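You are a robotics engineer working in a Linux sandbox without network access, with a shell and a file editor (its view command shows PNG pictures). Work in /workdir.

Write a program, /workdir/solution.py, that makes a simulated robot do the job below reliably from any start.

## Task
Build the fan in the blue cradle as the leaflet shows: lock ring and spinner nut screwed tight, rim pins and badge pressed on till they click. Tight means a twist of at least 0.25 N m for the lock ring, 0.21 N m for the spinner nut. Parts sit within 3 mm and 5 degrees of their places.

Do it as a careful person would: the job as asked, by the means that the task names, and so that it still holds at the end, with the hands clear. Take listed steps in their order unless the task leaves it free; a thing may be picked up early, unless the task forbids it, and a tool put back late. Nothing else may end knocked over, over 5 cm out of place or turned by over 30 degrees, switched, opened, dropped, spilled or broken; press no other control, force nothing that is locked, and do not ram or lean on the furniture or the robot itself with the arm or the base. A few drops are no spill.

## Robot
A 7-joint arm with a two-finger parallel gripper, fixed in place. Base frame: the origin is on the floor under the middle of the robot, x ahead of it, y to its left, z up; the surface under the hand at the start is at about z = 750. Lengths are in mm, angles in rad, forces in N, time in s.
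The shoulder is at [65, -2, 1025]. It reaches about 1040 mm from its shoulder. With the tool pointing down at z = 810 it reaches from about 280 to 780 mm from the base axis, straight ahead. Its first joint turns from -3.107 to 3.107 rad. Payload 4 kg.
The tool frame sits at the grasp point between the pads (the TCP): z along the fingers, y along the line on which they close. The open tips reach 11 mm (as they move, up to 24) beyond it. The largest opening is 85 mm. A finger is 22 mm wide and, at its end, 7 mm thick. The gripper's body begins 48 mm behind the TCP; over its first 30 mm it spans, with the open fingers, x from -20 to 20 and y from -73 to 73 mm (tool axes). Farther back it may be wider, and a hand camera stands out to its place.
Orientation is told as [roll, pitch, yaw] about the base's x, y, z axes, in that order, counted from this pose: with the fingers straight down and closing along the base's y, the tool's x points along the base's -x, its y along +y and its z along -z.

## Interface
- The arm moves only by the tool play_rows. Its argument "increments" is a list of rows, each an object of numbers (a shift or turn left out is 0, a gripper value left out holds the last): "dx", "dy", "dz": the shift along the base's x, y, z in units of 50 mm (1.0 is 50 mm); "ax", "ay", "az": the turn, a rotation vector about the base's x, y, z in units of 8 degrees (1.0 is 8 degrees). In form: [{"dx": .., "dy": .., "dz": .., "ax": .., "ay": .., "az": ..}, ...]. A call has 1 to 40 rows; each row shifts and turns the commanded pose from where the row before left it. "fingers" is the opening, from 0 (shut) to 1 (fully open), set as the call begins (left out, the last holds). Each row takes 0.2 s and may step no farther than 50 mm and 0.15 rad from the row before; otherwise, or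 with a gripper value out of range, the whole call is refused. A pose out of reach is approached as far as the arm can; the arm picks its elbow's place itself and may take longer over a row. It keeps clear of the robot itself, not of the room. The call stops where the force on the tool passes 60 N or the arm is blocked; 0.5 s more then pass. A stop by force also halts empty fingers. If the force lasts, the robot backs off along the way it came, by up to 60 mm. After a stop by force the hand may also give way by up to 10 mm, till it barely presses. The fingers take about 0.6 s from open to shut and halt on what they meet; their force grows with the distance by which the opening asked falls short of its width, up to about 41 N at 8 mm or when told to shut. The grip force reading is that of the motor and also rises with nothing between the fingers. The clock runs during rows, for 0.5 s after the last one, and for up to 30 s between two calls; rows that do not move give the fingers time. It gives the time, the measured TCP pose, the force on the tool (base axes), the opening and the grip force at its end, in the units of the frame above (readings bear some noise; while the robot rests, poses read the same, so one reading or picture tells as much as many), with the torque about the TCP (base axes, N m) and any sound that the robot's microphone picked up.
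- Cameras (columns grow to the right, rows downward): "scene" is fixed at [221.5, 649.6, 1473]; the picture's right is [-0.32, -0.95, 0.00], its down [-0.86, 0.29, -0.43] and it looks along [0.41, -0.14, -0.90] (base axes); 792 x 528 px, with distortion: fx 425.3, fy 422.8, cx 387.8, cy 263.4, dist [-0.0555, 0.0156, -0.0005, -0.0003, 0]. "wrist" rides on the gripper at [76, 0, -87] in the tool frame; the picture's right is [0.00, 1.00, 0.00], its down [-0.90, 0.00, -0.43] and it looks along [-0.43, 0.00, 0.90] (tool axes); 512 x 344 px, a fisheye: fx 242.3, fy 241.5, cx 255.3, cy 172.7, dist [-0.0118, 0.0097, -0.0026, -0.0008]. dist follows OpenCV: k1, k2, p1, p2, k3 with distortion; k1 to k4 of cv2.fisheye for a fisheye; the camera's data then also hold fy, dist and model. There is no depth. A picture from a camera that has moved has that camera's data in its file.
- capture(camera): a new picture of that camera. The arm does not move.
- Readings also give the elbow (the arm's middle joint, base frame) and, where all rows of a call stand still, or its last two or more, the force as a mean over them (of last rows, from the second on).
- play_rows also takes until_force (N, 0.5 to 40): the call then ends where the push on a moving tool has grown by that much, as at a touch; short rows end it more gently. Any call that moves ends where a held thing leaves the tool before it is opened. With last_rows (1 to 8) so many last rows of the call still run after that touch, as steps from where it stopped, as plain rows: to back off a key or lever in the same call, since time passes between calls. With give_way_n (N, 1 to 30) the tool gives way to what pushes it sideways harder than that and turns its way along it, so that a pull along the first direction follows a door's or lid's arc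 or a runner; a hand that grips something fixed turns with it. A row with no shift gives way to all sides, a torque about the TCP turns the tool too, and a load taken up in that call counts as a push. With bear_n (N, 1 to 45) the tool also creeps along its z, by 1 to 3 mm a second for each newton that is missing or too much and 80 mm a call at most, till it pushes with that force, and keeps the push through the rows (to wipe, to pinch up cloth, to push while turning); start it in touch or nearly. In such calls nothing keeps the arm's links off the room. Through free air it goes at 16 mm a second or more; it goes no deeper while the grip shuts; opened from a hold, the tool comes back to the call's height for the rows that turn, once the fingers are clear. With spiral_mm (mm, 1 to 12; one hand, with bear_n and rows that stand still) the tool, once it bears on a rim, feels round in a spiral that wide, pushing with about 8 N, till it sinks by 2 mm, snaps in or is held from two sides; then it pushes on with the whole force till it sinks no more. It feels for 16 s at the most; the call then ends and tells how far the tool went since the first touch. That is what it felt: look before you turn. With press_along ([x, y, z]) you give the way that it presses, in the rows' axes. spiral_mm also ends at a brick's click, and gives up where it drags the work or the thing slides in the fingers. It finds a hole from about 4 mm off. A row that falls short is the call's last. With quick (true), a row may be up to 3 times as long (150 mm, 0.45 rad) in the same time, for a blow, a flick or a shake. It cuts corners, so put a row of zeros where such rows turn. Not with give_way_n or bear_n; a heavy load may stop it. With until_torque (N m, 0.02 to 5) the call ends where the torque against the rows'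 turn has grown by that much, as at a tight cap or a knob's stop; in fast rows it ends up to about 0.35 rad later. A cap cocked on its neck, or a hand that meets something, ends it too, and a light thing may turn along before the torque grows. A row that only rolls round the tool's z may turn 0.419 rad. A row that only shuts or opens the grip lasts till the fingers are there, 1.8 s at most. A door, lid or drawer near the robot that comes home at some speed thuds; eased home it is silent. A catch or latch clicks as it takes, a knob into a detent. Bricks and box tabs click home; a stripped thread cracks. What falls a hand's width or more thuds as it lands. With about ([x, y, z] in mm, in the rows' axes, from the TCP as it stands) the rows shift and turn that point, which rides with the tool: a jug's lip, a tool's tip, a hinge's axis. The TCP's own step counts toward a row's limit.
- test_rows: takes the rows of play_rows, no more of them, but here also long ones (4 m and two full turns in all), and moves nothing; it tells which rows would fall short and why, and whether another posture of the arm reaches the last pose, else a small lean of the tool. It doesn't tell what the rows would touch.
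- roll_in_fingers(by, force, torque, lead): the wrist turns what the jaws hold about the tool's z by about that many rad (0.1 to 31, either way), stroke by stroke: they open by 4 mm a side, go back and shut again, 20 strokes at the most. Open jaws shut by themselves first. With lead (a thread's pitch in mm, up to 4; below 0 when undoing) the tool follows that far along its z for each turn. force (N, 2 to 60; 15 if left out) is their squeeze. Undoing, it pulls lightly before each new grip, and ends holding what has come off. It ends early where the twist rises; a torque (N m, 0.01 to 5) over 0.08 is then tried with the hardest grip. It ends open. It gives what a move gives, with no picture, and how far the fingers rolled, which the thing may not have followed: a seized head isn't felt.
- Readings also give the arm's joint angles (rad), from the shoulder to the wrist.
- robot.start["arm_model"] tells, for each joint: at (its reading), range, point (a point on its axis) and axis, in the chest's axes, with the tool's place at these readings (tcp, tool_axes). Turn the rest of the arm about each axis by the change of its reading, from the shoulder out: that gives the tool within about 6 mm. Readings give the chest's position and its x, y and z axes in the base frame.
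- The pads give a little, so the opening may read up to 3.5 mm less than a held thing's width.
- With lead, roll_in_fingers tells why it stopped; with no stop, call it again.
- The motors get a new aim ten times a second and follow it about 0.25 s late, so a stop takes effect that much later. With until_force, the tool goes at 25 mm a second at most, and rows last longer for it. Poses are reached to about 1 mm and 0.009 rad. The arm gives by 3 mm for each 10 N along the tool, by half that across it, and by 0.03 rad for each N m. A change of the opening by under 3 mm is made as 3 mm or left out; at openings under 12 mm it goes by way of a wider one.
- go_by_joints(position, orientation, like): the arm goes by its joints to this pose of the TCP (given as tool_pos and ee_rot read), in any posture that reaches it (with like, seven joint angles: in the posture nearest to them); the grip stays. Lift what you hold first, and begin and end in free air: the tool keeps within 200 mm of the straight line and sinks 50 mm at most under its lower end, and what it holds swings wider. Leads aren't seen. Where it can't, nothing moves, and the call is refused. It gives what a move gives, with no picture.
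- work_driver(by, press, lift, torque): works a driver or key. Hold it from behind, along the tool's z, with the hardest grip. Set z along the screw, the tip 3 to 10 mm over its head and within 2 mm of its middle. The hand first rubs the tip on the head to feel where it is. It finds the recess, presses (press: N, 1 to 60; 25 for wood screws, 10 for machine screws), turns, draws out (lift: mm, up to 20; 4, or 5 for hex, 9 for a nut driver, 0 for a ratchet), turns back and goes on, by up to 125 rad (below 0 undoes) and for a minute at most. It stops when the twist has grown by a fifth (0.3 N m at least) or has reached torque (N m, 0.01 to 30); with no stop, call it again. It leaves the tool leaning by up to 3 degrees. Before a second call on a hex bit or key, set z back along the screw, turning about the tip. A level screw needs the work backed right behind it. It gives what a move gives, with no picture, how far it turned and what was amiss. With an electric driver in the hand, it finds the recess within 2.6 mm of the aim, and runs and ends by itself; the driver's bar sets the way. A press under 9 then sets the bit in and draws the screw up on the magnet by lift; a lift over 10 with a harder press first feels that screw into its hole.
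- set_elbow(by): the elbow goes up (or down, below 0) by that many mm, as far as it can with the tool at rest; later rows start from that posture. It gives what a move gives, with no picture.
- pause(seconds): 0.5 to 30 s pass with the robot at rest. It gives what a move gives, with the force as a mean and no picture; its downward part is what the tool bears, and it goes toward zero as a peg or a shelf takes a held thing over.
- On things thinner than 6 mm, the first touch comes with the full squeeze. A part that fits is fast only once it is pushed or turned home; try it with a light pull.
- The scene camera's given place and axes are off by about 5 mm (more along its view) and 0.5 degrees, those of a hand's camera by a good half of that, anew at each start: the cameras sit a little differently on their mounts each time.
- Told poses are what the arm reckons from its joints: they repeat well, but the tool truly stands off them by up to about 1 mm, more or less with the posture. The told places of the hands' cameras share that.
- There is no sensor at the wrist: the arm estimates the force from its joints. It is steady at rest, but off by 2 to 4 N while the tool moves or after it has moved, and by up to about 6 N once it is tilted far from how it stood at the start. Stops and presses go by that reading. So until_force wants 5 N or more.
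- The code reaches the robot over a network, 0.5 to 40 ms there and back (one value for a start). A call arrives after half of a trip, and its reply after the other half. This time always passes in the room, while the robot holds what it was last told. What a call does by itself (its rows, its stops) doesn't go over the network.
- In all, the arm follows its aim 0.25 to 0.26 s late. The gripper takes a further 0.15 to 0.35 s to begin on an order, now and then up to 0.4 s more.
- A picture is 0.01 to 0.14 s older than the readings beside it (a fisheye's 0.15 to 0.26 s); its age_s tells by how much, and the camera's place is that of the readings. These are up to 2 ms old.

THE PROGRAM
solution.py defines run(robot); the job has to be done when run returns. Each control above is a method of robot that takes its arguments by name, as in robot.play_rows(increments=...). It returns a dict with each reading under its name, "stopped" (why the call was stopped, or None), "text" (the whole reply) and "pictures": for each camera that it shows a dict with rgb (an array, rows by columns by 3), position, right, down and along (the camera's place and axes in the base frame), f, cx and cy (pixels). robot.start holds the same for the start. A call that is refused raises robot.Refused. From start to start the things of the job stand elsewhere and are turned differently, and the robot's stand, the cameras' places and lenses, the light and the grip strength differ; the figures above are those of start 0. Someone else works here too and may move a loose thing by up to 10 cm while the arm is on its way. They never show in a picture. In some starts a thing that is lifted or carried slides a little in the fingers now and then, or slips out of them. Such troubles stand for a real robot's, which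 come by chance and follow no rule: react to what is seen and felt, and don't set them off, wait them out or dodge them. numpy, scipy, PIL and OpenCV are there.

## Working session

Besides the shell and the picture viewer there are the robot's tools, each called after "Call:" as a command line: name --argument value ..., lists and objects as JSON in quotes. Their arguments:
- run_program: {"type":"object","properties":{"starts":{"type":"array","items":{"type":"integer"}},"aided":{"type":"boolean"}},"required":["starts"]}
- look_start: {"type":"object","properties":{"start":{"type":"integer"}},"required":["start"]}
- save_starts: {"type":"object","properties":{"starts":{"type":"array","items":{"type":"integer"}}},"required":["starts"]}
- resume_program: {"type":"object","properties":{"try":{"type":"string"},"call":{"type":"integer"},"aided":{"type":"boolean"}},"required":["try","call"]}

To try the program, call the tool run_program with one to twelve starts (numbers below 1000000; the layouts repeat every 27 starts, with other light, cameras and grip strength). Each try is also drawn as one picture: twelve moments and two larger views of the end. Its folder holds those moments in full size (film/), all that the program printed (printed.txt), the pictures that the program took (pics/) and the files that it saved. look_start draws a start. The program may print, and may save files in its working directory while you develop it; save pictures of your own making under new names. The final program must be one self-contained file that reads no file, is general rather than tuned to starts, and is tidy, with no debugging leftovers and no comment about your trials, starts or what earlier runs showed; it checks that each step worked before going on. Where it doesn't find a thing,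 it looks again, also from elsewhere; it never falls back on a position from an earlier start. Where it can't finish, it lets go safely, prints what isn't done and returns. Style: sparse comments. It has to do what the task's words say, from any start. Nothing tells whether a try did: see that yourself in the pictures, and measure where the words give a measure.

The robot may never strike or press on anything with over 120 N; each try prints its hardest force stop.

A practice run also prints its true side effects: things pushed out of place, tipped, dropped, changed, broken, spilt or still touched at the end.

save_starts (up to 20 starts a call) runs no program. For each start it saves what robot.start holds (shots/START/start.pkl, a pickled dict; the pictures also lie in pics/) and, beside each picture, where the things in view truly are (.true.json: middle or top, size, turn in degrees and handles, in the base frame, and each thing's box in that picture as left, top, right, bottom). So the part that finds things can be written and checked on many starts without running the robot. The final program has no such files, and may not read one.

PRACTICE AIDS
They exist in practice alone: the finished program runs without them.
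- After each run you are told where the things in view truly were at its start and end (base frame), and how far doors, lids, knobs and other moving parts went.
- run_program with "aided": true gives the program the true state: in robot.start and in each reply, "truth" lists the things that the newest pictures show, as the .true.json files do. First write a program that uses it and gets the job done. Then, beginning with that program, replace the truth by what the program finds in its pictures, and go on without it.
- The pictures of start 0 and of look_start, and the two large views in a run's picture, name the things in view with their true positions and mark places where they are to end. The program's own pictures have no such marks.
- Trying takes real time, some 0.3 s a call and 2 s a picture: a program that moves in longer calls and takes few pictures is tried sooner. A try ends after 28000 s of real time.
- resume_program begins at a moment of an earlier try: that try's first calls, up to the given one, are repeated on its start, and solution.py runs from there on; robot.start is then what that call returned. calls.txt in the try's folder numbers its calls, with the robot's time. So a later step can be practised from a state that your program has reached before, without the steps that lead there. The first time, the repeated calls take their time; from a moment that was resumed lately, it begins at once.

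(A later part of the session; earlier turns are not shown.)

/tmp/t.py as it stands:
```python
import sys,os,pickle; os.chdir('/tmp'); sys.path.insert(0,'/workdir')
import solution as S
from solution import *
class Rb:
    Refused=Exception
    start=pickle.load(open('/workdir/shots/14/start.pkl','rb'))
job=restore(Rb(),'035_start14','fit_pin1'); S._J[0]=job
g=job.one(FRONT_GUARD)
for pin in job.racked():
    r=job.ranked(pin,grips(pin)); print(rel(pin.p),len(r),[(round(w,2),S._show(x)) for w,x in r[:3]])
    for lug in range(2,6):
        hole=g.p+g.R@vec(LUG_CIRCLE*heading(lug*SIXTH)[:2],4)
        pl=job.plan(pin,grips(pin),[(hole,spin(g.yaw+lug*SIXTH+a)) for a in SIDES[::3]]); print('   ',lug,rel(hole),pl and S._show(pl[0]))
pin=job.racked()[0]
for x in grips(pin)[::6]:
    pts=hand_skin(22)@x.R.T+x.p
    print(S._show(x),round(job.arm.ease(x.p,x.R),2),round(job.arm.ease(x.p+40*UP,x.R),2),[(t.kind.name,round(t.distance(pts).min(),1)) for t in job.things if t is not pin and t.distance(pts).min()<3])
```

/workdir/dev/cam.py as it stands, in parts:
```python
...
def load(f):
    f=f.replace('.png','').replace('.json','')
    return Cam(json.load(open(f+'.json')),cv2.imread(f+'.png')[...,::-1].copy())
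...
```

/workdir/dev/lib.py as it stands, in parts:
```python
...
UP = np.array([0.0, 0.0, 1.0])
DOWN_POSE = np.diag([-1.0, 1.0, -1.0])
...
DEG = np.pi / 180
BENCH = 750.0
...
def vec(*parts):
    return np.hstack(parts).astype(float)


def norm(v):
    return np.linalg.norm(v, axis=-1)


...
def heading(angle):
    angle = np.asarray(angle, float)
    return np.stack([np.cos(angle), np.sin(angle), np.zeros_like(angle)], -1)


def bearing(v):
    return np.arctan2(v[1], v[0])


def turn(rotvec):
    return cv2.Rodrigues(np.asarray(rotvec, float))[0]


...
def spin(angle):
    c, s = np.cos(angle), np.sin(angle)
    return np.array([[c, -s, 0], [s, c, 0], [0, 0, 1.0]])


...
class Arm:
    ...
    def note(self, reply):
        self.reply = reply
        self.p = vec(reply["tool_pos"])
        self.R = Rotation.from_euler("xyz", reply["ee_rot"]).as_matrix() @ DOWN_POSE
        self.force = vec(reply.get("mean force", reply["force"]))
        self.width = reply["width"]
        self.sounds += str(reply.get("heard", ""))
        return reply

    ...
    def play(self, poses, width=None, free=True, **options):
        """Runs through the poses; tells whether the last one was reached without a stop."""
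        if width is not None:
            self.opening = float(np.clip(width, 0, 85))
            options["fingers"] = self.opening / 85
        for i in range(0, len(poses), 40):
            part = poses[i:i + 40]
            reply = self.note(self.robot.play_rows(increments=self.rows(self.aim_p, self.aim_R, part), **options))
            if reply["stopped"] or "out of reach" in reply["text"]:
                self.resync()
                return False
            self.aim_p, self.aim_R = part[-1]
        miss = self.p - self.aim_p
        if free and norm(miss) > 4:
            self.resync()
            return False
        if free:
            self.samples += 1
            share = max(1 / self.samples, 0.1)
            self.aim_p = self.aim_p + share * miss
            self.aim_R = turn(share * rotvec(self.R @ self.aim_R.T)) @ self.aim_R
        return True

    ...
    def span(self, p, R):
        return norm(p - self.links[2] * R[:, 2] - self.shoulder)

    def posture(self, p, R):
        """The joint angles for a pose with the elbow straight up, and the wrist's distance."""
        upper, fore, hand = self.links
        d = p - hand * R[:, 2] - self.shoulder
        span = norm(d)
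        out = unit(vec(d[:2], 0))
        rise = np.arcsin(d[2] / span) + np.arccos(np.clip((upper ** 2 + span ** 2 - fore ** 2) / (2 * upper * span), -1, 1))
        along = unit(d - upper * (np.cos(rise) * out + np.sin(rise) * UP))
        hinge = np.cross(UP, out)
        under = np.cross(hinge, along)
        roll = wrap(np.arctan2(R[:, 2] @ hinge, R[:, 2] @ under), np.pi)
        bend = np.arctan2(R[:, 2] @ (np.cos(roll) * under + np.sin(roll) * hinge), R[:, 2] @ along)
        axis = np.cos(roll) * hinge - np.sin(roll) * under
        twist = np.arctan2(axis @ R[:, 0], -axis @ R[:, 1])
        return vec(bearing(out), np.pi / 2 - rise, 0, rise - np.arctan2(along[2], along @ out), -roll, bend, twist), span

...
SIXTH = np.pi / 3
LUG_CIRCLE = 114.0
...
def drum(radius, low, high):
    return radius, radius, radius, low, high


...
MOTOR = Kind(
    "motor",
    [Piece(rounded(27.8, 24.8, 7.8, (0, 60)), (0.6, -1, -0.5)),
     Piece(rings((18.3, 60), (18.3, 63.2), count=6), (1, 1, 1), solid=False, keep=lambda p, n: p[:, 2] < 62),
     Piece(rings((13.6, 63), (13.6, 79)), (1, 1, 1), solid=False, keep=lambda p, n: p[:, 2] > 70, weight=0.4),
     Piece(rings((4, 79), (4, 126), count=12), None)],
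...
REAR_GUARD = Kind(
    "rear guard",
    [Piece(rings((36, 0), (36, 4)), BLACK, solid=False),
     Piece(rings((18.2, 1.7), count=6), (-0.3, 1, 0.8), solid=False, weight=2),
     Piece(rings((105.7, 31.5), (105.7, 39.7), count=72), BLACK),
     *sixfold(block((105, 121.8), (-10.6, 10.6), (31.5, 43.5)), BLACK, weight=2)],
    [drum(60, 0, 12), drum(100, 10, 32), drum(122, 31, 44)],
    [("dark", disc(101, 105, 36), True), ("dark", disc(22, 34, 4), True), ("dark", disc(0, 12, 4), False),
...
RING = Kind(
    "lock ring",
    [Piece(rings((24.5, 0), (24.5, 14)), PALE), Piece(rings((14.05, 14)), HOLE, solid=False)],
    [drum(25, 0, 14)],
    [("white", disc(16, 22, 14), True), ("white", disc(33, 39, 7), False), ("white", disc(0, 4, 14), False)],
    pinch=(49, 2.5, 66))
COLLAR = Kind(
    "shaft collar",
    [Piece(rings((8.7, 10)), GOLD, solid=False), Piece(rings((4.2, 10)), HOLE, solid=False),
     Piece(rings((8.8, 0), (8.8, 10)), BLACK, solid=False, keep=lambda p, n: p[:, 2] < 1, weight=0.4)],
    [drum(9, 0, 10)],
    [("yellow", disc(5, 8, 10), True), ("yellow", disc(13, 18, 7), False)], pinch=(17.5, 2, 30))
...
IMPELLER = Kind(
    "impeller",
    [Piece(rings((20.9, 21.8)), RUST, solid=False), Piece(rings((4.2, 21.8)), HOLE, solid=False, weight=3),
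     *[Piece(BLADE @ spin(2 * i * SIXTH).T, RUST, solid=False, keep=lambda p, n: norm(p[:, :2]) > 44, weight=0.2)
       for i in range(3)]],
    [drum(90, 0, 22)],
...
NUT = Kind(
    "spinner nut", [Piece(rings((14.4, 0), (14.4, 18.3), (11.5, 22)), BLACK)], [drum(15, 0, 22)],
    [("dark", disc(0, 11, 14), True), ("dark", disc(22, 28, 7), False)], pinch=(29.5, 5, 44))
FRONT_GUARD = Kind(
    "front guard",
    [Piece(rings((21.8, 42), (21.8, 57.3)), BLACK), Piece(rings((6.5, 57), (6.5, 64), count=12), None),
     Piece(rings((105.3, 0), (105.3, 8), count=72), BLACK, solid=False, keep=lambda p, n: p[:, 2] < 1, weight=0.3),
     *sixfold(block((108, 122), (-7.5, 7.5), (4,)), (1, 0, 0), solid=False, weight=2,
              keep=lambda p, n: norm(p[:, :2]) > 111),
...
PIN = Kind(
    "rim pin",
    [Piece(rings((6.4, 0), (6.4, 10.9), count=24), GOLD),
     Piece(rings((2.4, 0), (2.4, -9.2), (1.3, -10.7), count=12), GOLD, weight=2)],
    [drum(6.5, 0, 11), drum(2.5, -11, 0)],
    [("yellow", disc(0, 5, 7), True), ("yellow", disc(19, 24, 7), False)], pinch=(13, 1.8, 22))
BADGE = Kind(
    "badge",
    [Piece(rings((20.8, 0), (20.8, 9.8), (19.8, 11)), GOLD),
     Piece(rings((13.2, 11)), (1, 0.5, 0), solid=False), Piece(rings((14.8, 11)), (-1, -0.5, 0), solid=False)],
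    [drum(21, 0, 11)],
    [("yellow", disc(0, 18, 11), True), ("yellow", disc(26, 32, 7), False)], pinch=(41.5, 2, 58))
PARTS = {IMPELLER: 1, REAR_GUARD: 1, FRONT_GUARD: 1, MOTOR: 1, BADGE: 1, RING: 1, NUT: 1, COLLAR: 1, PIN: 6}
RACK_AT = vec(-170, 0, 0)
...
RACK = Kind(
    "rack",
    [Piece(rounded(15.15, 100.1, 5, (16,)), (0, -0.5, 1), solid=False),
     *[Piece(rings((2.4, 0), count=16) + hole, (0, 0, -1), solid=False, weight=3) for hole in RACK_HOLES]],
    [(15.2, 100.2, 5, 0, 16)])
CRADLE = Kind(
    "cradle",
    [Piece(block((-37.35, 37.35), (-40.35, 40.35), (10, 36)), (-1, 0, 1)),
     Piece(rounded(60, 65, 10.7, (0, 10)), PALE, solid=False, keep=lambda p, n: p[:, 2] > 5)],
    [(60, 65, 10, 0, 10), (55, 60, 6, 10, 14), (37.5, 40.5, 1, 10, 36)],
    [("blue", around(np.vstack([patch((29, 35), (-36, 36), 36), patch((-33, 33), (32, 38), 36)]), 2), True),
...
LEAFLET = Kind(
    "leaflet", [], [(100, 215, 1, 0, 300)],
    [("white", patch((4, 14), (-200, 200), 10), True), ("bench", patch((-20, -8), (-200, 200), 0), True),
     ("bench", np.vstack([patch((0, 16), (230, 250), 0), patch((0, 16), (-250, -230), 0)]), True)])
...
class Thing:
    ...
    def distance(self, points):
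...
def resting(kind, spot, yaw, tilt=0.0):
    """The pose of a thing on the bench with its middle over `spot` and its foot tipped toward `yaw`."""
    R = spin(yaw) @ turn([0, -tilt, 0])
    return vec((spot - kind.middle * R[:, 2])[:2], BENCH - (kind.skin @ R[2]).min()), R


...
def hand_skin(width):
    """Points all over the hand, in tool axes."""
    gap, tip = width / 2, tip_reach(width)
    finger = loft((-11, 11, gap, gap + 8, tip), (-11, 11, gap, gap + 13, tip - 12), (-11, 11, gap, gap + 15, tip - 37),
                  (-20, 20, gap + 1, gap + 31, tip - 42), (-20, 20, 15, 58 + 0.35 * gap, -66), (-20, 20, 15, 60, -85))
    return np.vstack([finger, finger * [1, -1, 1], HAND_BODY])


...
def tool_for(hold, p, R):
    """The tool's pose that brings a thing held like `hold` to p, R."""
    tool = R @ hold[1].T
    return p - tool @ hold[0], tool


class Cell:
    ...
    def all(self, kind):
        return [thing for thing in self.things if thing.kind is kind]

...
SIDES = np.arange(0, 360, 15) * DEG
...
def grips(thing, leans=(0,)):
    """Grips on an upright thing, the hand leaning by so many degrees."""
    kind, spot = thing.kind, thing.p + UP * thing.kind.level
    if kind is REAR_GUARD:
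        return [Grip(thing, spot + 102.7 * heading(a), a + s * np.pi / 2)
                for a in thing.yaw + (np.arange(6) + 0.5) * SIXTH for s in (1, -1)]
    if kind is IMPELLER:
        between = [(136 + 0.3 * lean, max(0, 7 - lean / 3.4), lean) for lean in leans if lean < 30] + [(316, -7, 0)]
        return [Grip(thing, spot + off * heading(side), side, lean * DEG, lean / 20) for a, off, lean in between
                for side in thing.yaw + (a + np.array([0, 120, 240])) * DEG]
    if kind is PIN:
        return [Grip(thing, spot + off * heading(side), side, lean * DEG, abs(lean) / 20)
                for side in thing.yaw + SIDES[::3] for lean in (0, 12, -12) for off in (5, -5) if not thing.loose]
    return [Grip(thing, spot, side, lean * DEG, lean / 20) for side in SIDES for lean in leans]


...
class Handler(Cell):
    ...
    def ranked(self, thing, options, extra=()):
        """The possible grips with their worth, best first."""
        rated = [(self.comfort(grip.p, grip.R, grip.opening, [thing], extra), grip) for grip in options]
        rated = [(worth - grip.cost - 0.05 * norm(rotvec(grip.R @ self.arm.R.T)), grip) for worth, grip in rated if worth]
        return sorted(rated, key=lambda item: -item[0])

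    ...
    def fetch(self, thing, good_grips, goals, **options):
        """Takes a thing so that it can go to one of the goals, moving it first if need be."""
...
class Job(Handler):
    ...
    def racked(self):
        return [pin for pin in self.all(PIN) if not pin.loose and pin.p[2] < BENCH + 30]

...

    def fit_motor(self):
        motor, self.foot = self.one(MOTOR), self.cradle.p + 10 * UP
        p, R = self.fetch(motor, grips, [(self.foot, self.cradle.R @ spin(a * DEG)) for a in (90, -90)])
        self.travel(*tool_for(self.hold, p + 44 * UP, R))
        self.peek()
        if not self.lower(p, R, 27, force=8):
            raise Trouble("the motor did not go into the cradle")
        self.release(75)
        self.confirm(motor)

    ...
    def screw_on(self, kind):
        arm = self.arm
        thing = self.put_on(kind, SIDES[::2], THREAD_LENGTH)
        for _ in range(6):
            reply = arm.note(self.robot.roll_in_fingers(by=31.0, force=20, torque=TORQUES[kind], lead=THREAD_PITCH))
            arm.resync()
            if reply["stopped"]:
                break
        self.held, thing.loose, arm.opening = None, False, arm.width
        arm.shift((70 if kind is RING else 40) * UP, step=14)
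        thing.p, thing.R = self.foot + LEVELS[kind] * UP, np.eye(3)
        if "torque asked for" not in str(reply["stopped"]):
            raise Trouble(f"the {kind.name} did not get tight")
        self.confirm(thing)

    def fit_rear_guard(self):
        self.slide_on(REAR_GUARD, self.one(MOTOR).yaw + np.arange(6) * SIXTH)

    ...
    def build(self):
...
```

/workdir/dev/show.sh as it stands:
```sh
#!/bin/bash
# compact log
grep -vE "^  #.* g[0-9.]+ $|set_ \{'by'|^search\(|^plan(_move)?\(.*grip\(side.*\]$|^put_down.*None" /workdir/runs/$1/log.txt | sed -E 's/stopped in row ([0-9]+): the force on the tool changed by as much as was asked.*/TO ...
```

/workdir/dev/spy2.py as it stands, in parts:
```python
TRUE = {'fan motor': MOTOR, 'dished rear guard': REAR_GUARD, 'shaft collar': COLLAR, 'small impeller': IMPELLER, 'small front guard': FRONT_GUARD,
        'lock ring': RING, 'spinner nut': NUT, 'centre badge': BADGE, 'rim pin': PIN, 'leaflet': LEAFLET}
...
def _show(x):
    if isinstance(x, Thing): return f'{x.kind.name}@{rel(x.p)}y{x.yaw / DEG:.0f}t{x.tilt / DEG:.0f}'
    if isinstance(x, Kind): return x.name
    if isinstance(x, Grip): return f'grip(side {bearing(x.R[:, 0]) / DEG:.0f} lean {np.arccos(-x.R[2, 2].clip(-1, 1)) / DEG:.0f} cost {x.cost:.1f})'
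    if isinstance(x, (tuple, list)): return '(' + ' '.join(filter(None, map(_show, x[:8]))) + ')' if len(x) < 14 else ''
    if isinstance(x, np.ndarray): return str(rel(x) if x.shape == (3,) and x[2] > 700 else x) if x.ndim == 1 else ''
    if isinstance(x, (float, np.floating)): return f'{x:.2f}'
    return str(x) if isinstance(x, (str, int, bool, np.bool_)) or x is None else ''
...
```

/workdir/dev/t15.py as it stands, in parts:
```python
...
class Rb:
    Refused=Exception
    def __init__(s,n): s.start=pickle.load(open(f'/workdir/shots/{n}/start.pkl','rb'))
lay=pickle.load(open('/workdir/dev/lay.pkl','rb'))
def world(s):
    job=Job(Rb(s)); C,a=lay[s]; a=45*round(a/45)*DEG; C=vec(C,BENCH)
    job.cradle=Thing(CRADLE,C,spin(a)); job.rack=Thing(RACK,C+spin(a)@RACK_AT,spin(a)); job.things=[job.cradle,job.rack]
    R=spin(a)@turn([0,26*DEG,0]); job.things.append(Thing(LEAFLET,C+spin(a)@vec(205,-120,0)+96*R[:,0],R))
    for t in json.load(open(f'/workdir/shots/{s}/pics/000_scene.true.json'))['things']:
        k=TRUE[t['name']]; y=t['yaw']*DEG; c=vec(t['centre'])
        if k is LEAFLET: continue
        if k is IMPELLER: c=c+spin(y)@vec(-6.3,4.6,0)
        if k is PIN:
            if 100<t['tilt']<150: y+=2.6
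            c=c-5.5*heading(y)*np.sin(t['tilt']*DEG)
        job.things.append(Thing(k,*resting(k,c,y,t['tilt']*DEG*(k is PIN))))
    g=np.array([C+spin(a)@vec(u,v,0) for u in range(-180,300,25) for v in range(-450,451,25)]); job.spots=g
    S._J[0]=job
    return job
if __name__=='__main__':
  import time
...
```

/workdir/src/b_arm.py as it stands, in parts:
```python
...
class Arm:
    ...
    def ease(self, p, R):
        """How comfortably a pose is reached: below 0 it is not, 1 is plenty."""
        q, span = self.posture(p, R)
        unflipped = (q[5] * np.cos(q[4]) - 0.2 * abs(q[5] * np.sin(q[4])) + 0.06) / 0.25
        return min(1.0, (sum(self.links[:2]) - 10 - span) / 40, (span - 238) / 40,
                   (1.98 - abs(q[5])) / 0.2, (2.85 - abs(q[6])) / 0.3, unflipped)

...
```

```bash
cd /workdir && cat >> /tmp/t.py <<'E'
print([S._show(t) for t in job.things if t.kind is LEAFLET])
pin=job.racked()[-1]; x=job.ranked(pin,grips(pin))[0][1]
hole=g.p+g.R@vec(LUG_CIRCLE*heading(4*SIXTH)[:2],4)
for a in SIDES[::3]:
    p,R=tool_for(x.hold,hole,spin(g.yaw+4*SIXTH+a)); pts=hand_skin(22)@R.T+p
    print(round(bearing(R[:,0])/DEG),round(job.arm.ease(p,R),2),[(t.kind.name,round(t.distance(pts).min(),1)) for t in job.things if t is not pin and t.distance(pts).min()<3])
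E
python /tmp/t.py 2>&1 | tail -9; ls runs/035_start14/ | head -40; ls runs | tail -8
```

```text
['leaflet@[ 306.2 -149.5  -42.1]y-3t26']
16 1.0 [('impeller', np.float64(-0.6)), ('rear guard', np.float64(0.7)), ('front guard', np.float64(-8.0))]
61 1.0 [('impeller', np.float64(2.6)), ('rear guard', np.float64(0.8)), ('front guard', np.float64(-8.0))]
106 1.0 [('rear guard', np.float64(0.6)), ('front guard', np.float64(-8.0))]
151 0.28 [('rear guard', np.float64(0.5)), ('front guard', np.float64(2.0))]
-164 0.37 [('rear guard', np.float64(0.5)), ('front guard', np.float64(-7.9))]
-119 1.0 [('impeller', np.float64(2.6)), ('rear guard', np.float64(0.7)), ('front guard', np.float64(-8.0))]
-74 1.0 [('impeller', np.float64(-0.6)), ('rear guard', np.float64(0.5)), ('front guard', np.float64(-8.0))]
-29 1.0 [('rear guard', np.float64(0.5)), ('front guard', np.float64(-6.9))]
calls.txt
ck_fit_pin0.pkl
ck_fit_pin1.pkl
film
film.png
log.txt
pics
printed.txt
s01_fit_rim_pin.jpg
s02_fit_rim_pin.jpg
s03_fit_front_guard.jpg
s04_fit_rim_pin.jpg
s05_fit_rim_pin.jpg
s06_fit_front_guard.jpg
solution.py
031_start21
032_start21
033_start14
033_start26
033_start4
033_start6
034_start14
035_start14
```

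```bash
cd /workdir && dev/show.sh 035_start14 260 | head -75; diff <(sed -n '/def press(self, tip/,/return arm.clicked/p' runs/033_start4/solution.py | head -40) /dev/null | head -5; sed -n '/    def press(/,/^    def inspect/p' runs/033_start4/solution.py; sed -n '/    def fit_pin(/,/^    def fit_badge/p' runs/033_start4/solution.py
```

```text
restored fit_front_guard 450 1038.9 1038.9
>> STEP fit_pin (0) t 1038.9
 fit rim pin at [-169.1 -84.6 15.9] d[0.39 -0.49 -0.09] r[0 0 0.] q1.00 -> s1
 fit rim pin at [-2.4 115.9 138.2] d[-2.17 0.29 2.87] r[0.39 -9.14 0.09] q1.00 -> s2
 HOLD rim pin truth-believed (tool) [-0.7 -1.1 0] tilt 0 vs 0 
 fit front guard at [0.3 -0.2 110] d[-0.04 0.44 0.09] r[0 0 0.] q0.62 -> s3
 #479 play1 t1068.5 p[469.1, 115.8, 881.5] f[2.7, -3.9, 18.9] w12.4 g42.6 heard: snap
press([4.99 -0 25.77] [-1.8 112.5 113.6] 28) -> True
 PRESS 1.5,-1.3,6.9:4 1.9,-1.3,6.1:6 1.9,-1.5,5.7:8 1.3,-1.5,4.2:10 2.1,-1.6,3.4:10 2.6,-1.6,1.9:9 3.6,-1.8,0.8:10 3.3,-2.1,-0.6:12 3.7,-2.2,-1.1:15 4.0,-2.1,-1.7:19 4.3,-2.1,-2.0:22 4.6,-2.1,-2.5:24 4.8,-2.1,-2.7:26 4.9,-2.0,-2.9:25 7.0,-1.9,-7.5:19
fit_pin(0) -> None
== checkpoint fit_pin0 call 483 t=1073.4
>> STEP fit_pin (1) t 1073.4
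 fit rim pin at [-169.5 50.4 16] d[-0.83 -0.95 -0.01] r[0 0 0.] q0.91 -> s4
 fit rim pin at [-101.6 54.9 139.5] d[-1.62 -0.32 2.78] r[-0.24 -6.94 -0] q0.71 -> s5
 HOLD rim pin truth-believed (tool) [0.3 -0.6 -0.7] tilt 1 vs 0 
 fit front guard at [0.7 0.5 109.9] d[0.27 1.16 0.02] r[0 0 0.] q0.68 -> s6
 #506 play1 t1105.7 p[358.1, 50.5, 883.9] f[7.9, -4.3, 8.0] w12.9 g42.6 heard: snap
press([4.84 -0 25.8] [-100.2 56.2 114] 28) -> True
 PRESS 0.9,0.3,6.1:4 1.3,0.6,5.5:7 1.0,0.4,3.9:10 1.7,0.5,2.1:8 2.7,1.3,0.3:8 2.3,1.0,-0.4:7 2.7,1.0,-0.6:12 2.9,1.1,-0.8:12 4.0,0.9,-2.1:13 4.5,0.8,-5.4:8
fit_pin(1) -> None
== checkpoint fit_pin1 call 510 t=1110.2
>> STEP fit_pin (2) t 1110.2
plan(rim pin@[-169.8 -18 16.2]y-0t0 (([-97.2 -59.5 114.3]) ([-97.2 -59.5 114.3]) ([-97.2 -59.5 114.3]) ([-97.2 -59.5 114.3]) ([-97.2 -59.5 114.3]) ([-97.2 -59.5 114.3]) ([-97.2 -59.5 114.3]) ([-97.2 -59.5 114.3]))) -> None
fit_pin(2) TROUBLE the rim pin cannot be reached
recover() -> None
plan(rim pin@[-169.8 -18 16.2]y-0t0 (([-97.2 -59.5 114.3]) ([-97.2 -59.5 114.3]) ([-97.2 -59.5 114.3]) ([-97.2 -59.5 114.3]) ([-97.2 -59.5 114.3]) ([-97.2 -59.5 114.3]) ([-97.2 -59.5 114.3]) ([-97.2 -59.5 114.3]))) -> None
fit_pin(2) TROUBLE the rim pin cannot be reached
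recover() -> None
plan(rim pin@[-169.8 -18 16.2]y-0t0 (([-97.2 -59.5 114.3]) ([-97.2 -59.5 114.3]) ([-97.2 -59.5 114.3]) ([-97.2 -59.5 114.3]) ([-97.2 -59.5 114.3]) ([-97.2 -59.5 114.3]) ([-97.2 -59.5 114.3]) ([-97.2 -59.5 114.3]))) -> None
fit_pin(2) TROUBLE the rim pin cannot be reached
recover() -> None
plan(rim pin@[-169.8 -18 16.2]y-0t0 (([-97.2 -59.5 114.3]) ([-97.2 -59.5 114.3]) ([-97.2 -59.5 114.3]) ([-97.2 -59.5 114.3]) ([-97.2 -59.5 114.3]) ([-97.2 -59.5 114.3]) ([-97.2 -59.5 114.3]) ([-97.2 -59.5 114.3]))) -> None
fit_pin(2) TROUBLE the rim pin cannot be reached
recover() -> None
Traceback (most recent call last):
 File "solution.py", line 1550, in run
 for lug in range(6): job.attempt(job.fit_pin, lug)
 ~~~~~~~~~~~^^^^^^^^^^^^^^^^^^
 File "solution.py", line 1519, in attempt
 log('>> STEP', step.__name__, _show(a), 't', self.robot.last['time']); r = _attempt(self, step, *a)
 ~~~~~~~~^^^^^^^^^^^^^^^^
 File "solution.py", line 1364, in attempt
 return step(*details)
 File "solution.py", line 1484, in g
 try: r = f(self, *a, **k)
 ~^^^^^^^^^^^^^^^
 File "solution.py", line 1319, in fit_pin
 p, R = self.fetch(pin, grips, [(hole, spin(guard.yaw + lug * SIXTH + a)) for a in SIDES[::3]])
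 ~~~~~~~~~~^^^^^^^^^^^^^^^^^^^^^^^^^^^^^^^^^^^^^^^^^^^^^^^^^^^^^^^^^^^^^^^^^^^^^^^^^^^^^
 File "solution.py", line 1105, in fetch
 raise Trouble(f"the {thing.kind.name} cannot be reached")
<run_path>.Trouble: the rim pin cannot be reached

 END spinner nut [1.3 0.5 133] 112.0 0
 END centre badge [107.1 462.8 5] -130.0 0
 END rim pin [-168.6 -18 16] 75.0 0
 END rim pin [-168.9 85 16] 39.0 0
 END rim pin [-168.6 -51 16] -16.0 0
 END rim pin [-168.7 17 16] -3.0 0
 END rim pin [-98.8 56.2 114] 132.0 2
 END rim pin [-1 114.5 114] -104.0 1
    def press(self, p, R, missed=np.inf):
        """Pushes the held thing home till it clicks; gives up on resistance `missed` above its place.

        A push on the rim tips the fan in its cradle, so the hand follows to keep the push straight.
        """
        arm, idle, aim = self.arm, self.arm.force, self.arm.aim_p + self.arm.aim_R @ self.hold[0]
        outward = vec((p - self.foot)[:2], 0) / LUG_CIRCLE
        while "heard" not in arm.reply:
            off, force = self.held_pose()[0] - p, arm.force - idle
            tipped = np.clip(off @ outward / LEVELS[FRONT_GUARD], 0, 0.11)
            tilt = turn(tipped * np.cross(UP, outward))
            push, high = force @ tilt[:, 2], off[2] + 89 * tipped
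            aim = aim - 2.2 * tilt[:, 2] + 0.3 * (force - push * tilt[:, 2]) * (push > 3)
            if push > 46 or high < -8 or push > 15 and high > missed:
                break
            if not arm.move(*tool_for(self.hold, aim, tilt @ R), free=False):
                break
        return any(sound in str(arm.reply.get("heard")) for sound in ("snap", "click"))

    def inspect(self, thing, pieces=None, slack=(2, 2, 3, 0.02, 0.02, 0.06)):
    def fit_pin(self, lug):
        arm, guard = self.arm, self.one(FRONT_GUARD)
        if not self.racked():
            self.rack_pins()
        if not self.racked():
            raise Trouble("no pin is at hand")
        pin, hole = self.racked()[0], guard.p + guard.R @ vec(LUG_CIRCLE * heading(lug * SIXTH)[:2], 4)
        p, R = self.fetch(pin, grips, [(hole, spin(guard.yaw + lug * SIXTH + a)) for a in SIDES[::3]])
        for _ in range(2):
            self.travel(*tool_for(self.hold, p + 28 * UP, R))
            self.peek()
            seen, _, quality = fit([self.look()], FRONT_GUARD.pieces[3 + lug::6], guard.p, guard.R, (2, 2, 0.4, 0, 0, 0), (6, 4, 3, 2, 2))
            hole = p + (seen - guard.p) * (quality > 0.4)
            arm.move(*tool_for(self.hold, hole + 14 * UP, R), step=8)
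            clicked = self.press(hole, R, 8)
            arm.move(*tool_for(self.hold, hole - 1.5 * UP if clicked else hole + 10 * UP, R), step=5, free=False)
            if clicked:
                return self.release()
            arm.shift(18 * UP, step=8)
        raise Trouble("a pin did not click")

    def fit_badge(self):
```

```bash
cd /workdir && for r in 033_start4 033_start26 033_start14 033_start6; do echo "== $r"; grep -B1 "HOLD" runs/$r/log.txt | grep -v "^--" | sed -E 's/ +/ /g; s/\[ /[/g; s/ at \[[^]]*\]//; s/truth-believed \(tool\)//; s/-> s[0-9]+//' | paste - - | grep -v "rim pin" | cut -c1-150; done; cat src/c_view.py | sed -n '/^def solve/,/^class Chart/p'
```

```text
== 033_start4
 fit motor d[0.15 -0.14 0.78] r[-0.19 -0.3 0.61] q0.57 	 HOLD motor  [1.3 -0.3 0.6] tilt 0 vs 0 
 fit rear guard d[0.23 0.54 -0.46] r[-0.48 0.83 -0.16] q0.67 	 HOLD rear guard  [-0. 1.1 -0.1] tilt 1 vs 0 
 fit lock ring d[-0.43 -0.3 1.48] r[-0.22 -0.53 0.6 ] q0.74 	 HOLD lock ring  [0. 0.4 0.4] tilt 0 vs 0 
 fit shaft collar d[-1.3 -0.3 1.7] r[-0.18 -4.72 -0.04] q0.71 	 HOLD shaft collar  [0.3 0.3 -0.1] tilt 0 vs 0 
 fit impeller d[-0.24 -0.01 0.63] r[-0.36 -0.33 -0.76] q0.62 	 HOLD impeller  [-2.7 7.7 -0.2] tilt 1 vs 0 SLID
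 fit spinner nut d[0.17 -0.48 -0.2 ] r[-0.26 1.77 -0.04] q0.69 	 HOLD spinner nut  [0.3 0.3 -0.5] tilt 0 vs 0 
 fit front guard d[0.07 0.28 0.06] r[0. -0.02 -0.01] q0.79 	 HOLD front guard  [-0.1 0.6 0.4] tilt 0 vs 0 
 fit badge d[0.53 -0.38 -0.6 ] r[0.13 0.39 0.22] q0.97 	 HOLD badge  [0.1 0.4 -0.1] tilt 0 vs 0 
== 033_start26
 fit motor d[0.5 0.02 1.5 ] r[0.14 0.53 -0.12] q0.63 	 HOLD motor  [0.7 0.2 -0.1] tilt 0 vs 0 
 fit rear guard d[-0.18 -0.28 -0.38] r[-0.22 -0.03 0.03] q0.66 	 HOLD rear guard  [0.4 -0.1 -0.1] tilt 0 vs 0 
 fit lock ring d[-0.74 0.07 0.57] r[-0.14 -1.5 -0.92] q0.77 	 HOLD lock ring  [-0.1 -0.2 -0.1] tilt 0 vs 0 
 fit shaft collar d[-1.5 -0.27 1.28] r[-0.38 -4.59 -0.1 ] q0.66 	 HOLD shaft collar  [-1. 0. 0.5] tilt 0 vs 0 
 fit impeller d[-0.08 0.23 -0.3 ] r[-0.88 -0.57 -0.6 ] q0.64 	 HOLD impeller  [-3.1 8.1 0.3] tilt 1 vs 0 SLID
 fit spinner nut d[-0.89 -0.21 1.06] r[0.28 -2.07 -0.47] q0.90 	 HOLD spinner nut  [0.5 0.4 -0.5] tilt 0 vs 0 
 fit front guard d[-0.2 0.05 0.13] r[0.08 -0.1 -0.05] q0.88 	 HOLD front guard  [-0. 0.2 0.3] tilt 0 vs 0 
 fit badge d[0.76 -0.09 -0.92] r[0.14 0.22 -0.1 ] q0.96 	 HOLD badge  [0.4 -0.2 -0.2] tilt 0 vs 0 
== 033_start14
 fit motor d[0.19 0.17 0.38] r[-0.08 0.76 -0.43] q0.50 	 HOLD motor  [-0.5 -0.7 0.1] tilt 0 vs 0 
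 fit rear guard d[0.39 0.27 0.18] r[-0.04 0.15 0.19] q0.71 	 HOLD rear guard  [0.9 -0.2 -0.1] tilt 0 vs 0 
 fit lock ring d[-0.71 0.02 0.56] r[-0.11 -3.22 -1.15] q0.72 	 HOLD lock ring  [1.3 0.3 -0.5] tilt 0 vs 0 
 fit shaft collar d[-1.16 0.04 -0.05] r[0.28 -3.52 0.04] q0.58 	 HOLD shaft collar  [0.2 0. 0.2] tilt 0 vs 0 
 fit impeller d[-0.22 -0.06 -0.41] r[0.38 -0.67 -0.26] q0.65 	 HOLD impeller  [4.8 5.6 0. ] tilt 1 vs 0 SLID
 fit spinner nut d[-0.23 0.1 0.41] r[0.11 -1.98 0.42] q0.84 	 HOLD spinner nut  [1.1 -0.3 -0.1] tilt 0 vs 0 
 fit front guard d[-0.13 -0.22 -0.38] r[0.04 -0.13 0.01] q0.83 	 HOLD front guard  [1.2 -0.3 -0.5] tilt 0 vs 0 
== 033_start6
 fit motor d[0.06 -0.04 0.62] r[0.01 0.18 -0.27] q0.51 	 HOLD motor  [0. -0.2 0.3] tilt 0 vs 0 
 fit rear guard d[-0.43 0.05 3.46] r[0.68 -0.38 -1.19] q0.36 	 HOLD rear guard  [-0. 0.3 5.5] tilt 2 vs 0 SLID
 fit lock ring d[-0.88 0.53 0.66] r[-0.33 -0.67 0.34] q0.63 	 HOLD lock ring  [0.2 0.2 0.1] tilt 0 vs 0 
 fit shaft collar d[-1.4 0.15 0.69] r[0.39 -4.88 -0.01] q0.64 	 HOLD shaft collar  [-1. -0.3 0.2] tilt 0 vs 0 
def solve(scene, slack, reaches):
    """Finds the values x, each within about its slack, for which scene(x) fits the pictures.

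    scene(x) lists (view, pieces, p, R). Also gives the share of the outlines that was found.
    """
    slack = vec(slack)
    x = np.zeros(len(slack))
    free = np.flatnonzero(slack)

    def misses(x):
        return np.concatenate([((view.project(m[:, :3] @ R.T + p) - m[:, 3:5]) * m[:, 5:7]).sum(1)
                               for (view, _, p, R), m in zip(scene(x), matches)])

    for reach in reaches:
        matches = [edge_matches(*item, reach) for item in scene(x)]
        sure, weight = np.vstack(matches)[:, 7:].T
        if len(sure) < 8:
            return x, 0.0
        miss = misses(x)
        slopes = np.stack([(misses(x + 1e-3 * slack * (np.arange(len(x)) == i)) - miss) / 1e-3 for i in free], 1)
        step = np.zeros(len(free))
        for scale in (0.7 * reach, 0.35 * reach, 0.2 * reach):
            w = 2 * sure * weight / (1 + ((miss + slopes @ step) / max(scale, 0.4)) ** 2) ** 2
            step = -np.linalg.solve(slopes.T * w @ slopes + np.eye(len(free)), slopes.T * w @ miss + x[free] / slack[free])
        x[free] += step * slack[free]
    return x, float(np.average(sure * (np.abs(misses(x)) < 0.9), weights=weight))


def fit(views, pieces, p, R, slack, reaches=(6, 4, 3, 2, 2), axes=np.eye(3), pivot=None):
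    """Fits a thing's pose; slack gives three shifts and three turns along `axes`."""
    pivot = p if pivot is None else pivot

    def pose(x):
        swing = turn(axes @ x[3:])
        return pivot + axes @ x[:3] + swing @ (p - pivot), swing @ R

    x, quality = solve(lambda x: [(view, pieces, *pose(x)) for view in views], slack, reaches)
    return (*pose(x), quality)


class Chart:
```

```bash
cd /workdir && python - <<'E'
import re
def sub(f,a,b,n=1):
    s=open(f).read(); assert s.count(a)>=1,(f,a); open(f,'w').write(s.replace(a,b) if n==0 else s.replace(a,b,n))
sub('src/d_parts.py','drum(122, 31, 44)','drum(122, 31, 41)')
sub('src/f_hands.py','''        between = [(136 + 0.3 * lean, max(0, 7 - lean / 3.4), lean) for lean in leans if lean < 30] + [(316, -7, 0)]
''','''        between = [(min(136 + 0.3 * lean, 146), max(0, 7 - lean / 3.4), lean) for lean in leans]
        between += [(326, 0, lean) if lean else (316, -7, 0) for lean in leans if not 0 < lean < 30]
''')
sub('src/f_hands.py','for side in thing.yaw + SIDES[::3] for lean in (0, 12, -12) for off in (5, -5) if not thing.loose]','for side in thing.yaw + SIDES for lean in (0, 12, -12) for off in (5, -5) if not thing.loose]')
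sub('src/g_job.py','''        pin, hole = self.racked()[0], guard.p + guard.R @ vec(LUG_CIRCLE * heading(lug * SIXTH)[:2], 4)
        p, R = self.fetch(pin, grips, [(hole, spin(guard.yaw + lug * SIXTH + a)) for a in SIDES[::3]])
''','''        pin = max(self.racked(), key=lambda pin: max((worth for worth, _ in self.ranked(pin, grips(pin))), default=-9))
        hole = guard.p + guard.R @ vec(LUG_CIRCLE * heading(lug * SIXTH)[:2], 4)
        p, R = self.fetch(pin, grips, [(hole, spin(guard.yaw + lug * SIXTH + a)) for a in SIDES])
''')
E
cat > dev/mock.py <<'E'
import sys,pickle,json,os,time; os.chdir('/tmp'); sys.path.insert(0,'/workdir'); sys.path.insert(0,'/workdir/dev')
import lib as S
from lib import *
np.set_printoptions(precision=0,suppress=True)
TRUE = {'fan motor': MOTOR, 'dished rear guard': REAR_GUARD, 'shaft collar': COLLAR, 'small impeller': IMPELLER, 'small front guard': FRONT_GUARD,
        'lock ring': RING, 'spinner nut': NUT, 'centre badge': BADGE, 'rim pin': PIN, 'leaflet': LEAFLET}
lay=pickle.load(open('/workdir/dev/lay.pkl','rb'))
class Refused(Exception): pass
class Rb:
    Refused=Refused
    def __init__(s,n):
        s.start=pickle.load(open(f'/workdir/shots/{n}/start.pkl','rb')); s.r=dict(s.start); s.p=vec(s.r['tool_pos']); s.R=DOWN_POSE.copy(); s.n=0
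    def out(s,**k):
        arm=s.job.arm; q=arm.posture(s.p,s.R)[0]
        return dict(s.r,**{'tool_pos':s.p.copy(),'ee_rot':Rotation.from_matrix(s.R@DOWN_POSE.T).as_euler('xyz'),'joint angles':q,'elbow':arm.shoulder+400*UP,'stopped':None,'text':''},**k) if not k else {**s.out(),**k}
    def play_rows(s,increments,fingers=None,**o):
        s.n+=1
        for r in increments:
            d=vec(r['dx'],r['dy'],r['dz'])*50; w=vec(r['ax'],r['ay'],r['az'])*8*DEG
            if norm(d)>50 or norm(w)>0.15: raise Refused(f'row {norm(d)} {norm(w)}')
            if s.job.arm.span(s.p+d,turn(w)@s.R)>s.job.arm.longest+6: s.job.notes.append('REACH'); return s.out(text='out of reach')
            s.p=s.p+d; s.R=turn(w)@s.R
        if fingers is not None: s.r['width']=fingers*85
        return s.out()
    def pause(s,**k): return s.out()
    def roll_in_fingers(s,**k): s.p=s.p-7*UP; return s.out(stopped='torque asked for')
S.fit=lambda views,pieces,p,R,*a,**k:(p,R,1.0)
class Mock(Job):
    def __init__(s,n):
        super().__init__(Rb(n)); s.robot.job=s; s.n=n; s.notes=[]
    def survey(job):
        s=job.n; C,a=lay[s]; a=45*round(a/45)*DEG; C=vec(C,BENCH)
        job.cradle=Thing(CRADLE,C,spin(a)); job.rack=Thing(RACK,C+spin(a)@RACK_AT,spin(a)); job.things=[job.cradle,job.rack]
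        R=spin(a)@turn([0,26*DEG,0]); job.things.append(Thing(LEAFLET,C+spin(a)@vec(205,-120,0)+96*R[:,0],R))
        for t in json.load(open(f'/workdir/shots/{s}/pics/000_scene.true.json'))['things']:
            k=TRUE[t['name']]; y=t['yaw']*DEG; c=vec(t['centre'])
            if k is LEAFLET: continue
            if k is IMPELLER: c=c+spin(y)@vec(-6.3,4.6,0)
            if k is PIN:
                if 100<t['tilt']<150: y+=2.6
                c=c-5.5*heading(y)*np.sin(t['tilt']*DEG)
            job.things.append(Thing(k,*resting(k,c,y,t['tilt']*DEG*(k is PIN))))
        job.spots=np.array([C+spin(a)@vec(u,v,0) for u in range(-180,300,25) for v in range(-450,451,25)])
        job.miss=[k.name for k,c in PARTS.items() if len(job.all(k))<c]
    def rel(s,p): return (p-s.cradle.p)@s.cradle.R
    def look(s): return None
    def locate(s,t): return True
    def holding(s): return s.held is not None
    def peek(s): pass
    def bias(s,l): return 0
    def check_hold(s,*a,**k): return True
    def find_missing(s): pass
    def lower(s,p,R,*a,**k): return s.arm.move(*tool_for(s.hold,p,R))
    def press(s,tip,p,*a,**k): s.arm.move(p-s.arm.aim_R@tip); s.arm.sounds='snap'; return True
    def move(s,t,*a):
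        p=s.rel(t.p); r=super().move(t,*a); s.notes.append(('m:' if r else 'X:')+t.kind.name.split()[-1]+('' if r else str(p[:2]))); return r
    def attempt(s,step,*a):
        def f(*a):
            try: return step(*a)
            except Trouble as e: s.notes.append(f'!{step.__name__}:{e}'); raise
        s.notes.append('|') if step.__name__ in('fit_motor','fit_rear_guard','fit_front_guard') else 0
        return super().attempt(f,*a)
if __name__=='__main__':
  import itertools
  for s in [int(x) for x in sys.argv[1:]] or [x if x in lay else x+27 for x in range(27)]:
    job=Mock(s); t0=time.time(); print(s,end=' '); job.build()
    print('    ',job.miss or '',' '.join(k+(f'*{n}' if n>1 else '') for k,n in ((k,len(list(g))) for k,g in itertools.groupby(job.notes)))[:420],round(time.time()-t0),'s',flush=True)
E
dev/build.sh dev/spy2.py dev/x11.py; export OMP_NUM_THREADS=1; (timeout 560 python dev/mock.py 0 1 2 3 4 5 6 34 8 9 10 11 12 13 > /tmp/m1.txt 2>&1 &  timeout 560 python dev/mock.py 14 15 16 17 18 19 20 21 22 23 24 25 26 > /tmp/m2.txt 2>&1; wait); cat /tmp/m1.txt /tmp/m2.txt | cut -c1-400
```

```text
0 The fan is built.
      m:pin*6 | m:collar m:nut | m:ring m:impeller | 19 s
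1 The fan is built.
      m:pin*6 | m:collar m:ring | m:impeller m:nut | m:badge 19 s
2 The fan is built.
      m:pin*6 | m:collar | m:impeller | m:badge 18 s
3 The fan is built.
      m:pin*5 |*2 m:impeller | m:badge 15 s
4 Stopped: the shaft collar was not found. Not done: shaft collar, impeller, spinner nut, front guard, rim pin 1, rim pin 2, rim pin 3, rim pin 4, rim pin 5, rim pin 6, badge.
     ['shaft collar'] m:pin*2 X:pin[-150.   -8.] m:pin*3 X:pin[-150.   -8.]*2 | X:pin[-150.   -8.]*3 m:ring X:pin[-150.   -8.] | !slide_on:the shaft collar was not found*4 6 s
5 The fan is built.
      m:pin*6 | m:ring m:nut | m:impeller | m:badge 18 s
6 Stopped: no pin is at hand. Not done: rim pin 6, badge.
      m:pin X:pin[-40.  63.] m:pin*3 X:pin[-40.  63.]*2 | X:pin[-40.  63.]*3 m:collar X:pin[-40.  63.] | m:impeller | X:pin[-40.  63.]*3 !fit_pin:no pin is at hand X:pin[-40.  63.]*3 !fit_pin:no pin is at hand X:pin[-40.  63.]*3 !fit_pin:no pin is at hand X:pin[-40.  63.]*3 !fit_pin:no pin is at hand 19 s
34 The fan is built.
      m:pin*6 | m:ring | m:collar | m:guard m:badge 18 s
8 The fan is built.
      m:pin*6 | m:motor m:ring m:nut | m:collar | m:badge 20 s
9 Stopped: the shaft collar cannot be reached. Not done: shaft collar, impeller, spinner nut, front guard, rim pin 1, rim pin 2, rim pin 3, rim pin 4, rim pin 5, rim pin 6, badge.
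      m:pin*6 | m:ring | X:collar[ 226. -332.] !slide_on:the shaft collar cannot be reached X:collar[ 226. -332.] !slide_on:the shaft collar cannot be reached X:collar[ 226. -332.] !slide_on:the shaft collar cannot be reached X:collar[ 226. -332.] !slide_on:the shaft collar cannot be reached 7 s
10 The fan is built.
      m:pin*6 | m:collar | m:ring m:nut | m:badge 19 s
11 The fan is built.
      m:pin*6 | m:collar | m:ring m:impeller | m:badge 17 s
12 The fan is built.
      m:pin*6 | m:collar | m:ring m:impeller | m:badge 17 s
13 The fan is built.
      m:pin*6 |*2 m:impeller | m:badge 18 s
14 Stopped: no pin is at hand. Not done: rim pin 6, badge.
      X:pin[187.  38.] m:pin*3 X:pin[187.  38.]*2 | X:pin[187.  38.]*3 m:collar m:ring X:pin[187.  38.] | m:nut | X:pin[187.  38.]*3 !fit_pin:no pin is at hand X:pin[187.  38.]*3 !fit_pin:no pin is at hand X:pin[187.  38.]*3 !fit_pin:no pin is at hand X:pin[187.  38.]*3 !fit_pin:no pin is at hand 15 s
15 The fan is built.
      m:pin*6 | m:collar m:nut m:badge | m:ring | 19 s
16 The fan is built.
      m:pin*6 |*2 m:collar m:nut | m:badge 18 s
17 The fan is built.
      m:pin*6 | m:impeller m:nut |*2 m:badge 17 s
18 The fan is built.
      m:pin*6 | m:nut | m:ring m:collar | 20 s
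19 The fan is built.
      m:pin*6 | m:collar | m:impeller | m:badge 18 s
20 The fan is built.
      m:pin*6 | m:collar | m:ring m:impeller | m:badge 20 s
21 The fan is built.
      m:pin*6 | m:impeller m:ring m:nut | m:collar | m:badge 18 s
22 The fan is built.
      m:pin*6 | m:ring m:nut | m:impeller | m:badge 18 s
23 The fan is built.
      m:pin*5 | m:collar m:ring m:badge | m:impeller | 19 s
24 The fan is built.
      m:pin*6 | m:collar m:ring | m:impeller | 18 s
25 The fan is built.
      m:pin*6 | m:nut | m:ring m:impeller | 18 s
26 Stopped: no pin is at hand. Not done: rim pin 6, badge.
      m:pin X:pin[ -7. -59.] m:pin*4 X:pin[ -7. -59.]*2 | X:pin[ -7. -59.]*3 m:impeller m:ring X:pin[ -7. -59.] | m:collar | X:pin[ -7. -59.]*3 !fit_pin:no pin is at hand X:pin[ -7. -59.]*3 !fit_pin:no pin is at hand X:pin[ -7. -59.]*3 !fit_pin:no pin is at hand X:pin[ -7. -59.]*3 !fit_pin:no pin is at hand 19 s
```

```bash
cd /workdir && grep -hE "roll|^lower\(\[.* (7[0-9]|8[0-9]|12[0-9])\.[0-9] *\] (7|8)" runs/033_start4/log.txt runs/033_start14/log.txt | sed -E 's/ +/ /g; s/\{[^}]*\}//; s/ m\[[^]]*\]//' | cut -c1-420; grep -h "^inspect" runs/033_start*/log.txt | sed -E 's/ +/ /g; s/\[ /[/g' | cut -c1-100 | head -30
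```

```text
 #337 roll  t590.5 p[410.0, 395.6, 853.6] f[-0.2, -0.34, -0.42] w73.6 g0.0 fingers rolled: 16.232 | strokes: 6
 #338 roll  t650.6 p[410.8, 396.7, 851.9] f[0.69, -1.07, -0.16] w73.6 g0.0 fingers rolled: 12.566 | strokes: 5
 #339 roll  t705.4 p[409.9, 395.4, 852.1] f[0.56, -0.56, 0.68] w73.6 g0.1 fingers rolled: 8.884 | strokes: 5 | stopped: the twist at the wrist rose to the torque asked for
 #460 roll  t948.2 p[409.3, 397.1, 903.7] f[0.57, -0.87, 0.81] w44.8 g0.0 fingers rolled: 16.232 | strokes: 6
 #461 roll  t1007.5 p[409.4, 396.5, 902.9] f[0.15, -0.23, -0.56] w44.8 g0.1 fingers rolled: 12.566 | strokes: 5
 #462 roll  t1061.1 p[410.0, 396.2, 901.4] f[0.02, 0.24, -0.58] w44.8 g0.1 fingers rolled: 8.762 | strokes: 5 | stopped: the twist at the wrist rose to the torque asked for
 #318 roll  t559.2 p[469.5, -10.4, 851.6] f[1.79, 1.44, -1.03] w73.6 g0.1 fingers rolled: 16.406 | strokes: 6
 #319 roll  t620.5 p[469.4, -10.6, 851.3] f[-0.67, 1.21, -3.06] w73.6 g0.1 fingers rolled: 12.566 | strokes: 5
 #320 roll  t674.8 p[469.4, -10.1, 850.9] f[-0.9, 0.43, -1.67] w73.6 g0.1 fingers rolled: 8.762 | strokes: 5 | stopped: the twist at the wrist rose to the torque asked for
 #407 roll  t870.7 p[468.6, -10.1, 904.7] f[1.65, 0.38, -1.82] w43.7 g0.1 fingers rolled: 16.232 | strokes: 6
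 #408 roll  t930.4 p[468.5, -11.9, 904.9] f[0.07, 0.56, -2.23] w42.8 g0.1 fingers rolled: 12.566 | strokes: 5
 #409 roll  t983.6 p[469.1, -10.2, 903.0] f[0.22, 0.21, -1.19] w42.8 g0.0 fingers rolled: 8.779 | strokes: 5 | stopped: the twist at the wrist rose to the torque asked for
inspect(motor@[-0. 0.1 10.3]y-90t0) -> 0.75 [0.1s]
inspect(rear guard@[1.1 -0.3 70.7]y-31t0) -> 0.77 [0.2s]
inspect(lock ring@[1.2 -0.9 74. ]y0t0) -> 0.64 [0.1s]
inspect(shaft collar@[1.3 -0.3 89.9]y90t0) -> 0.37 [0.1s]
inspect(impeller@[0.6 -0.2 99.5]y30t0) -> 0.58 [0.1s]
inspect(spinner nut@[0.5 -0.5 122. ]y0t0) -> 0.62 [0.1s]
inspect(rear guard@[-0.7 -0.2 69.5]y-28t1 () (1 1 1 0.01 0.01 0.06)) -> 0.77 [0.1s]
inspect(front guard@[0.3 -0.5 109.8]y-269t0) -> 0.85 [0.2s]
inspect(motor@[-0.3 -0. 10.1]y90t0) -> 0.57 [0.1s]
inspect(rear guard@[-0.5 0.3 69.3]y30t0) -> 0.79 [0.2s]
inspect(lock ring@[-0.6 -0.1 74. ]y0t0) -> 0.53 [0.1s]
inspect(shaft collar@[0.1 -0. 90. ]y-60t0) -> 0.46 [0.1s]
inspect(impeller@[-0.2 0.5 99.6]y30t0) -> 0.61 [0.1s]
inspect(spinner nut@[-0.2 0.3 122. ]y0t0) -> 0.78 [0.1s]
inspect(rear guard@[-1. -0.2 69.2]y31t1 () (1 1 1 0.01 0.01 0.06)) -> 0.79 [0.1s]
inspect(front guard@[0.7 0.4 109.9]y-269t0) -> 0.87 [0.2s]
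inspect(badge@[0.7 0.7 167.4]y0t1) -> 0.90 [0.1s]
inspect(motor@[-0.1 -0.5 10.1]y-225t0) -> 0.77 [0.1s]
inspect(rear guard@[0.6 -1.4 68.9]y-45t0) -> 0.79 [0.2s]
inspect(lock ring@[1. -1.5 74. ]y0t0) -> 0.57 [0.1s]
inspect(shaft collar@[0.2 -0. 89.8]y60t0) -> 0.52 [0.1s]
inspect(impeller@[0.6 -0.2 100. ]y30t0) -> 0.57 [0.1s]
inspect(spinner nut@[0.4 -0. 122. ]y0t0) -> 0.61 [0.1s]
inspect(rear guard@[0.2 -1. 69.7]y-45t1 () (1 1 1 0.01 0.01 0.06)) -> 0.80 [0.1s]
inspect(front guard@[0.2 -0.4 110.1]y74t0) -> 0.88 [0.1s]
inspect(badge@[0.6 0.3 165.7]y-60t2) -> 0.91 [0.1s]
inspect(motor@[0.5 0.8 10.1]y-45t0) -> 0.68 [0.1s]
inspect(rear guard@[0.8 0.4 71. ]y-45t0) -> 0.80 [0.2s]
inspect(lock ring@[0.6 0.9 74. ]y0t0) -> 0.58 [0.1s]
inspect(shaft collar@[-0.3 -0.1 89.8]y30t0) -> 0.42 [0.1s]
```

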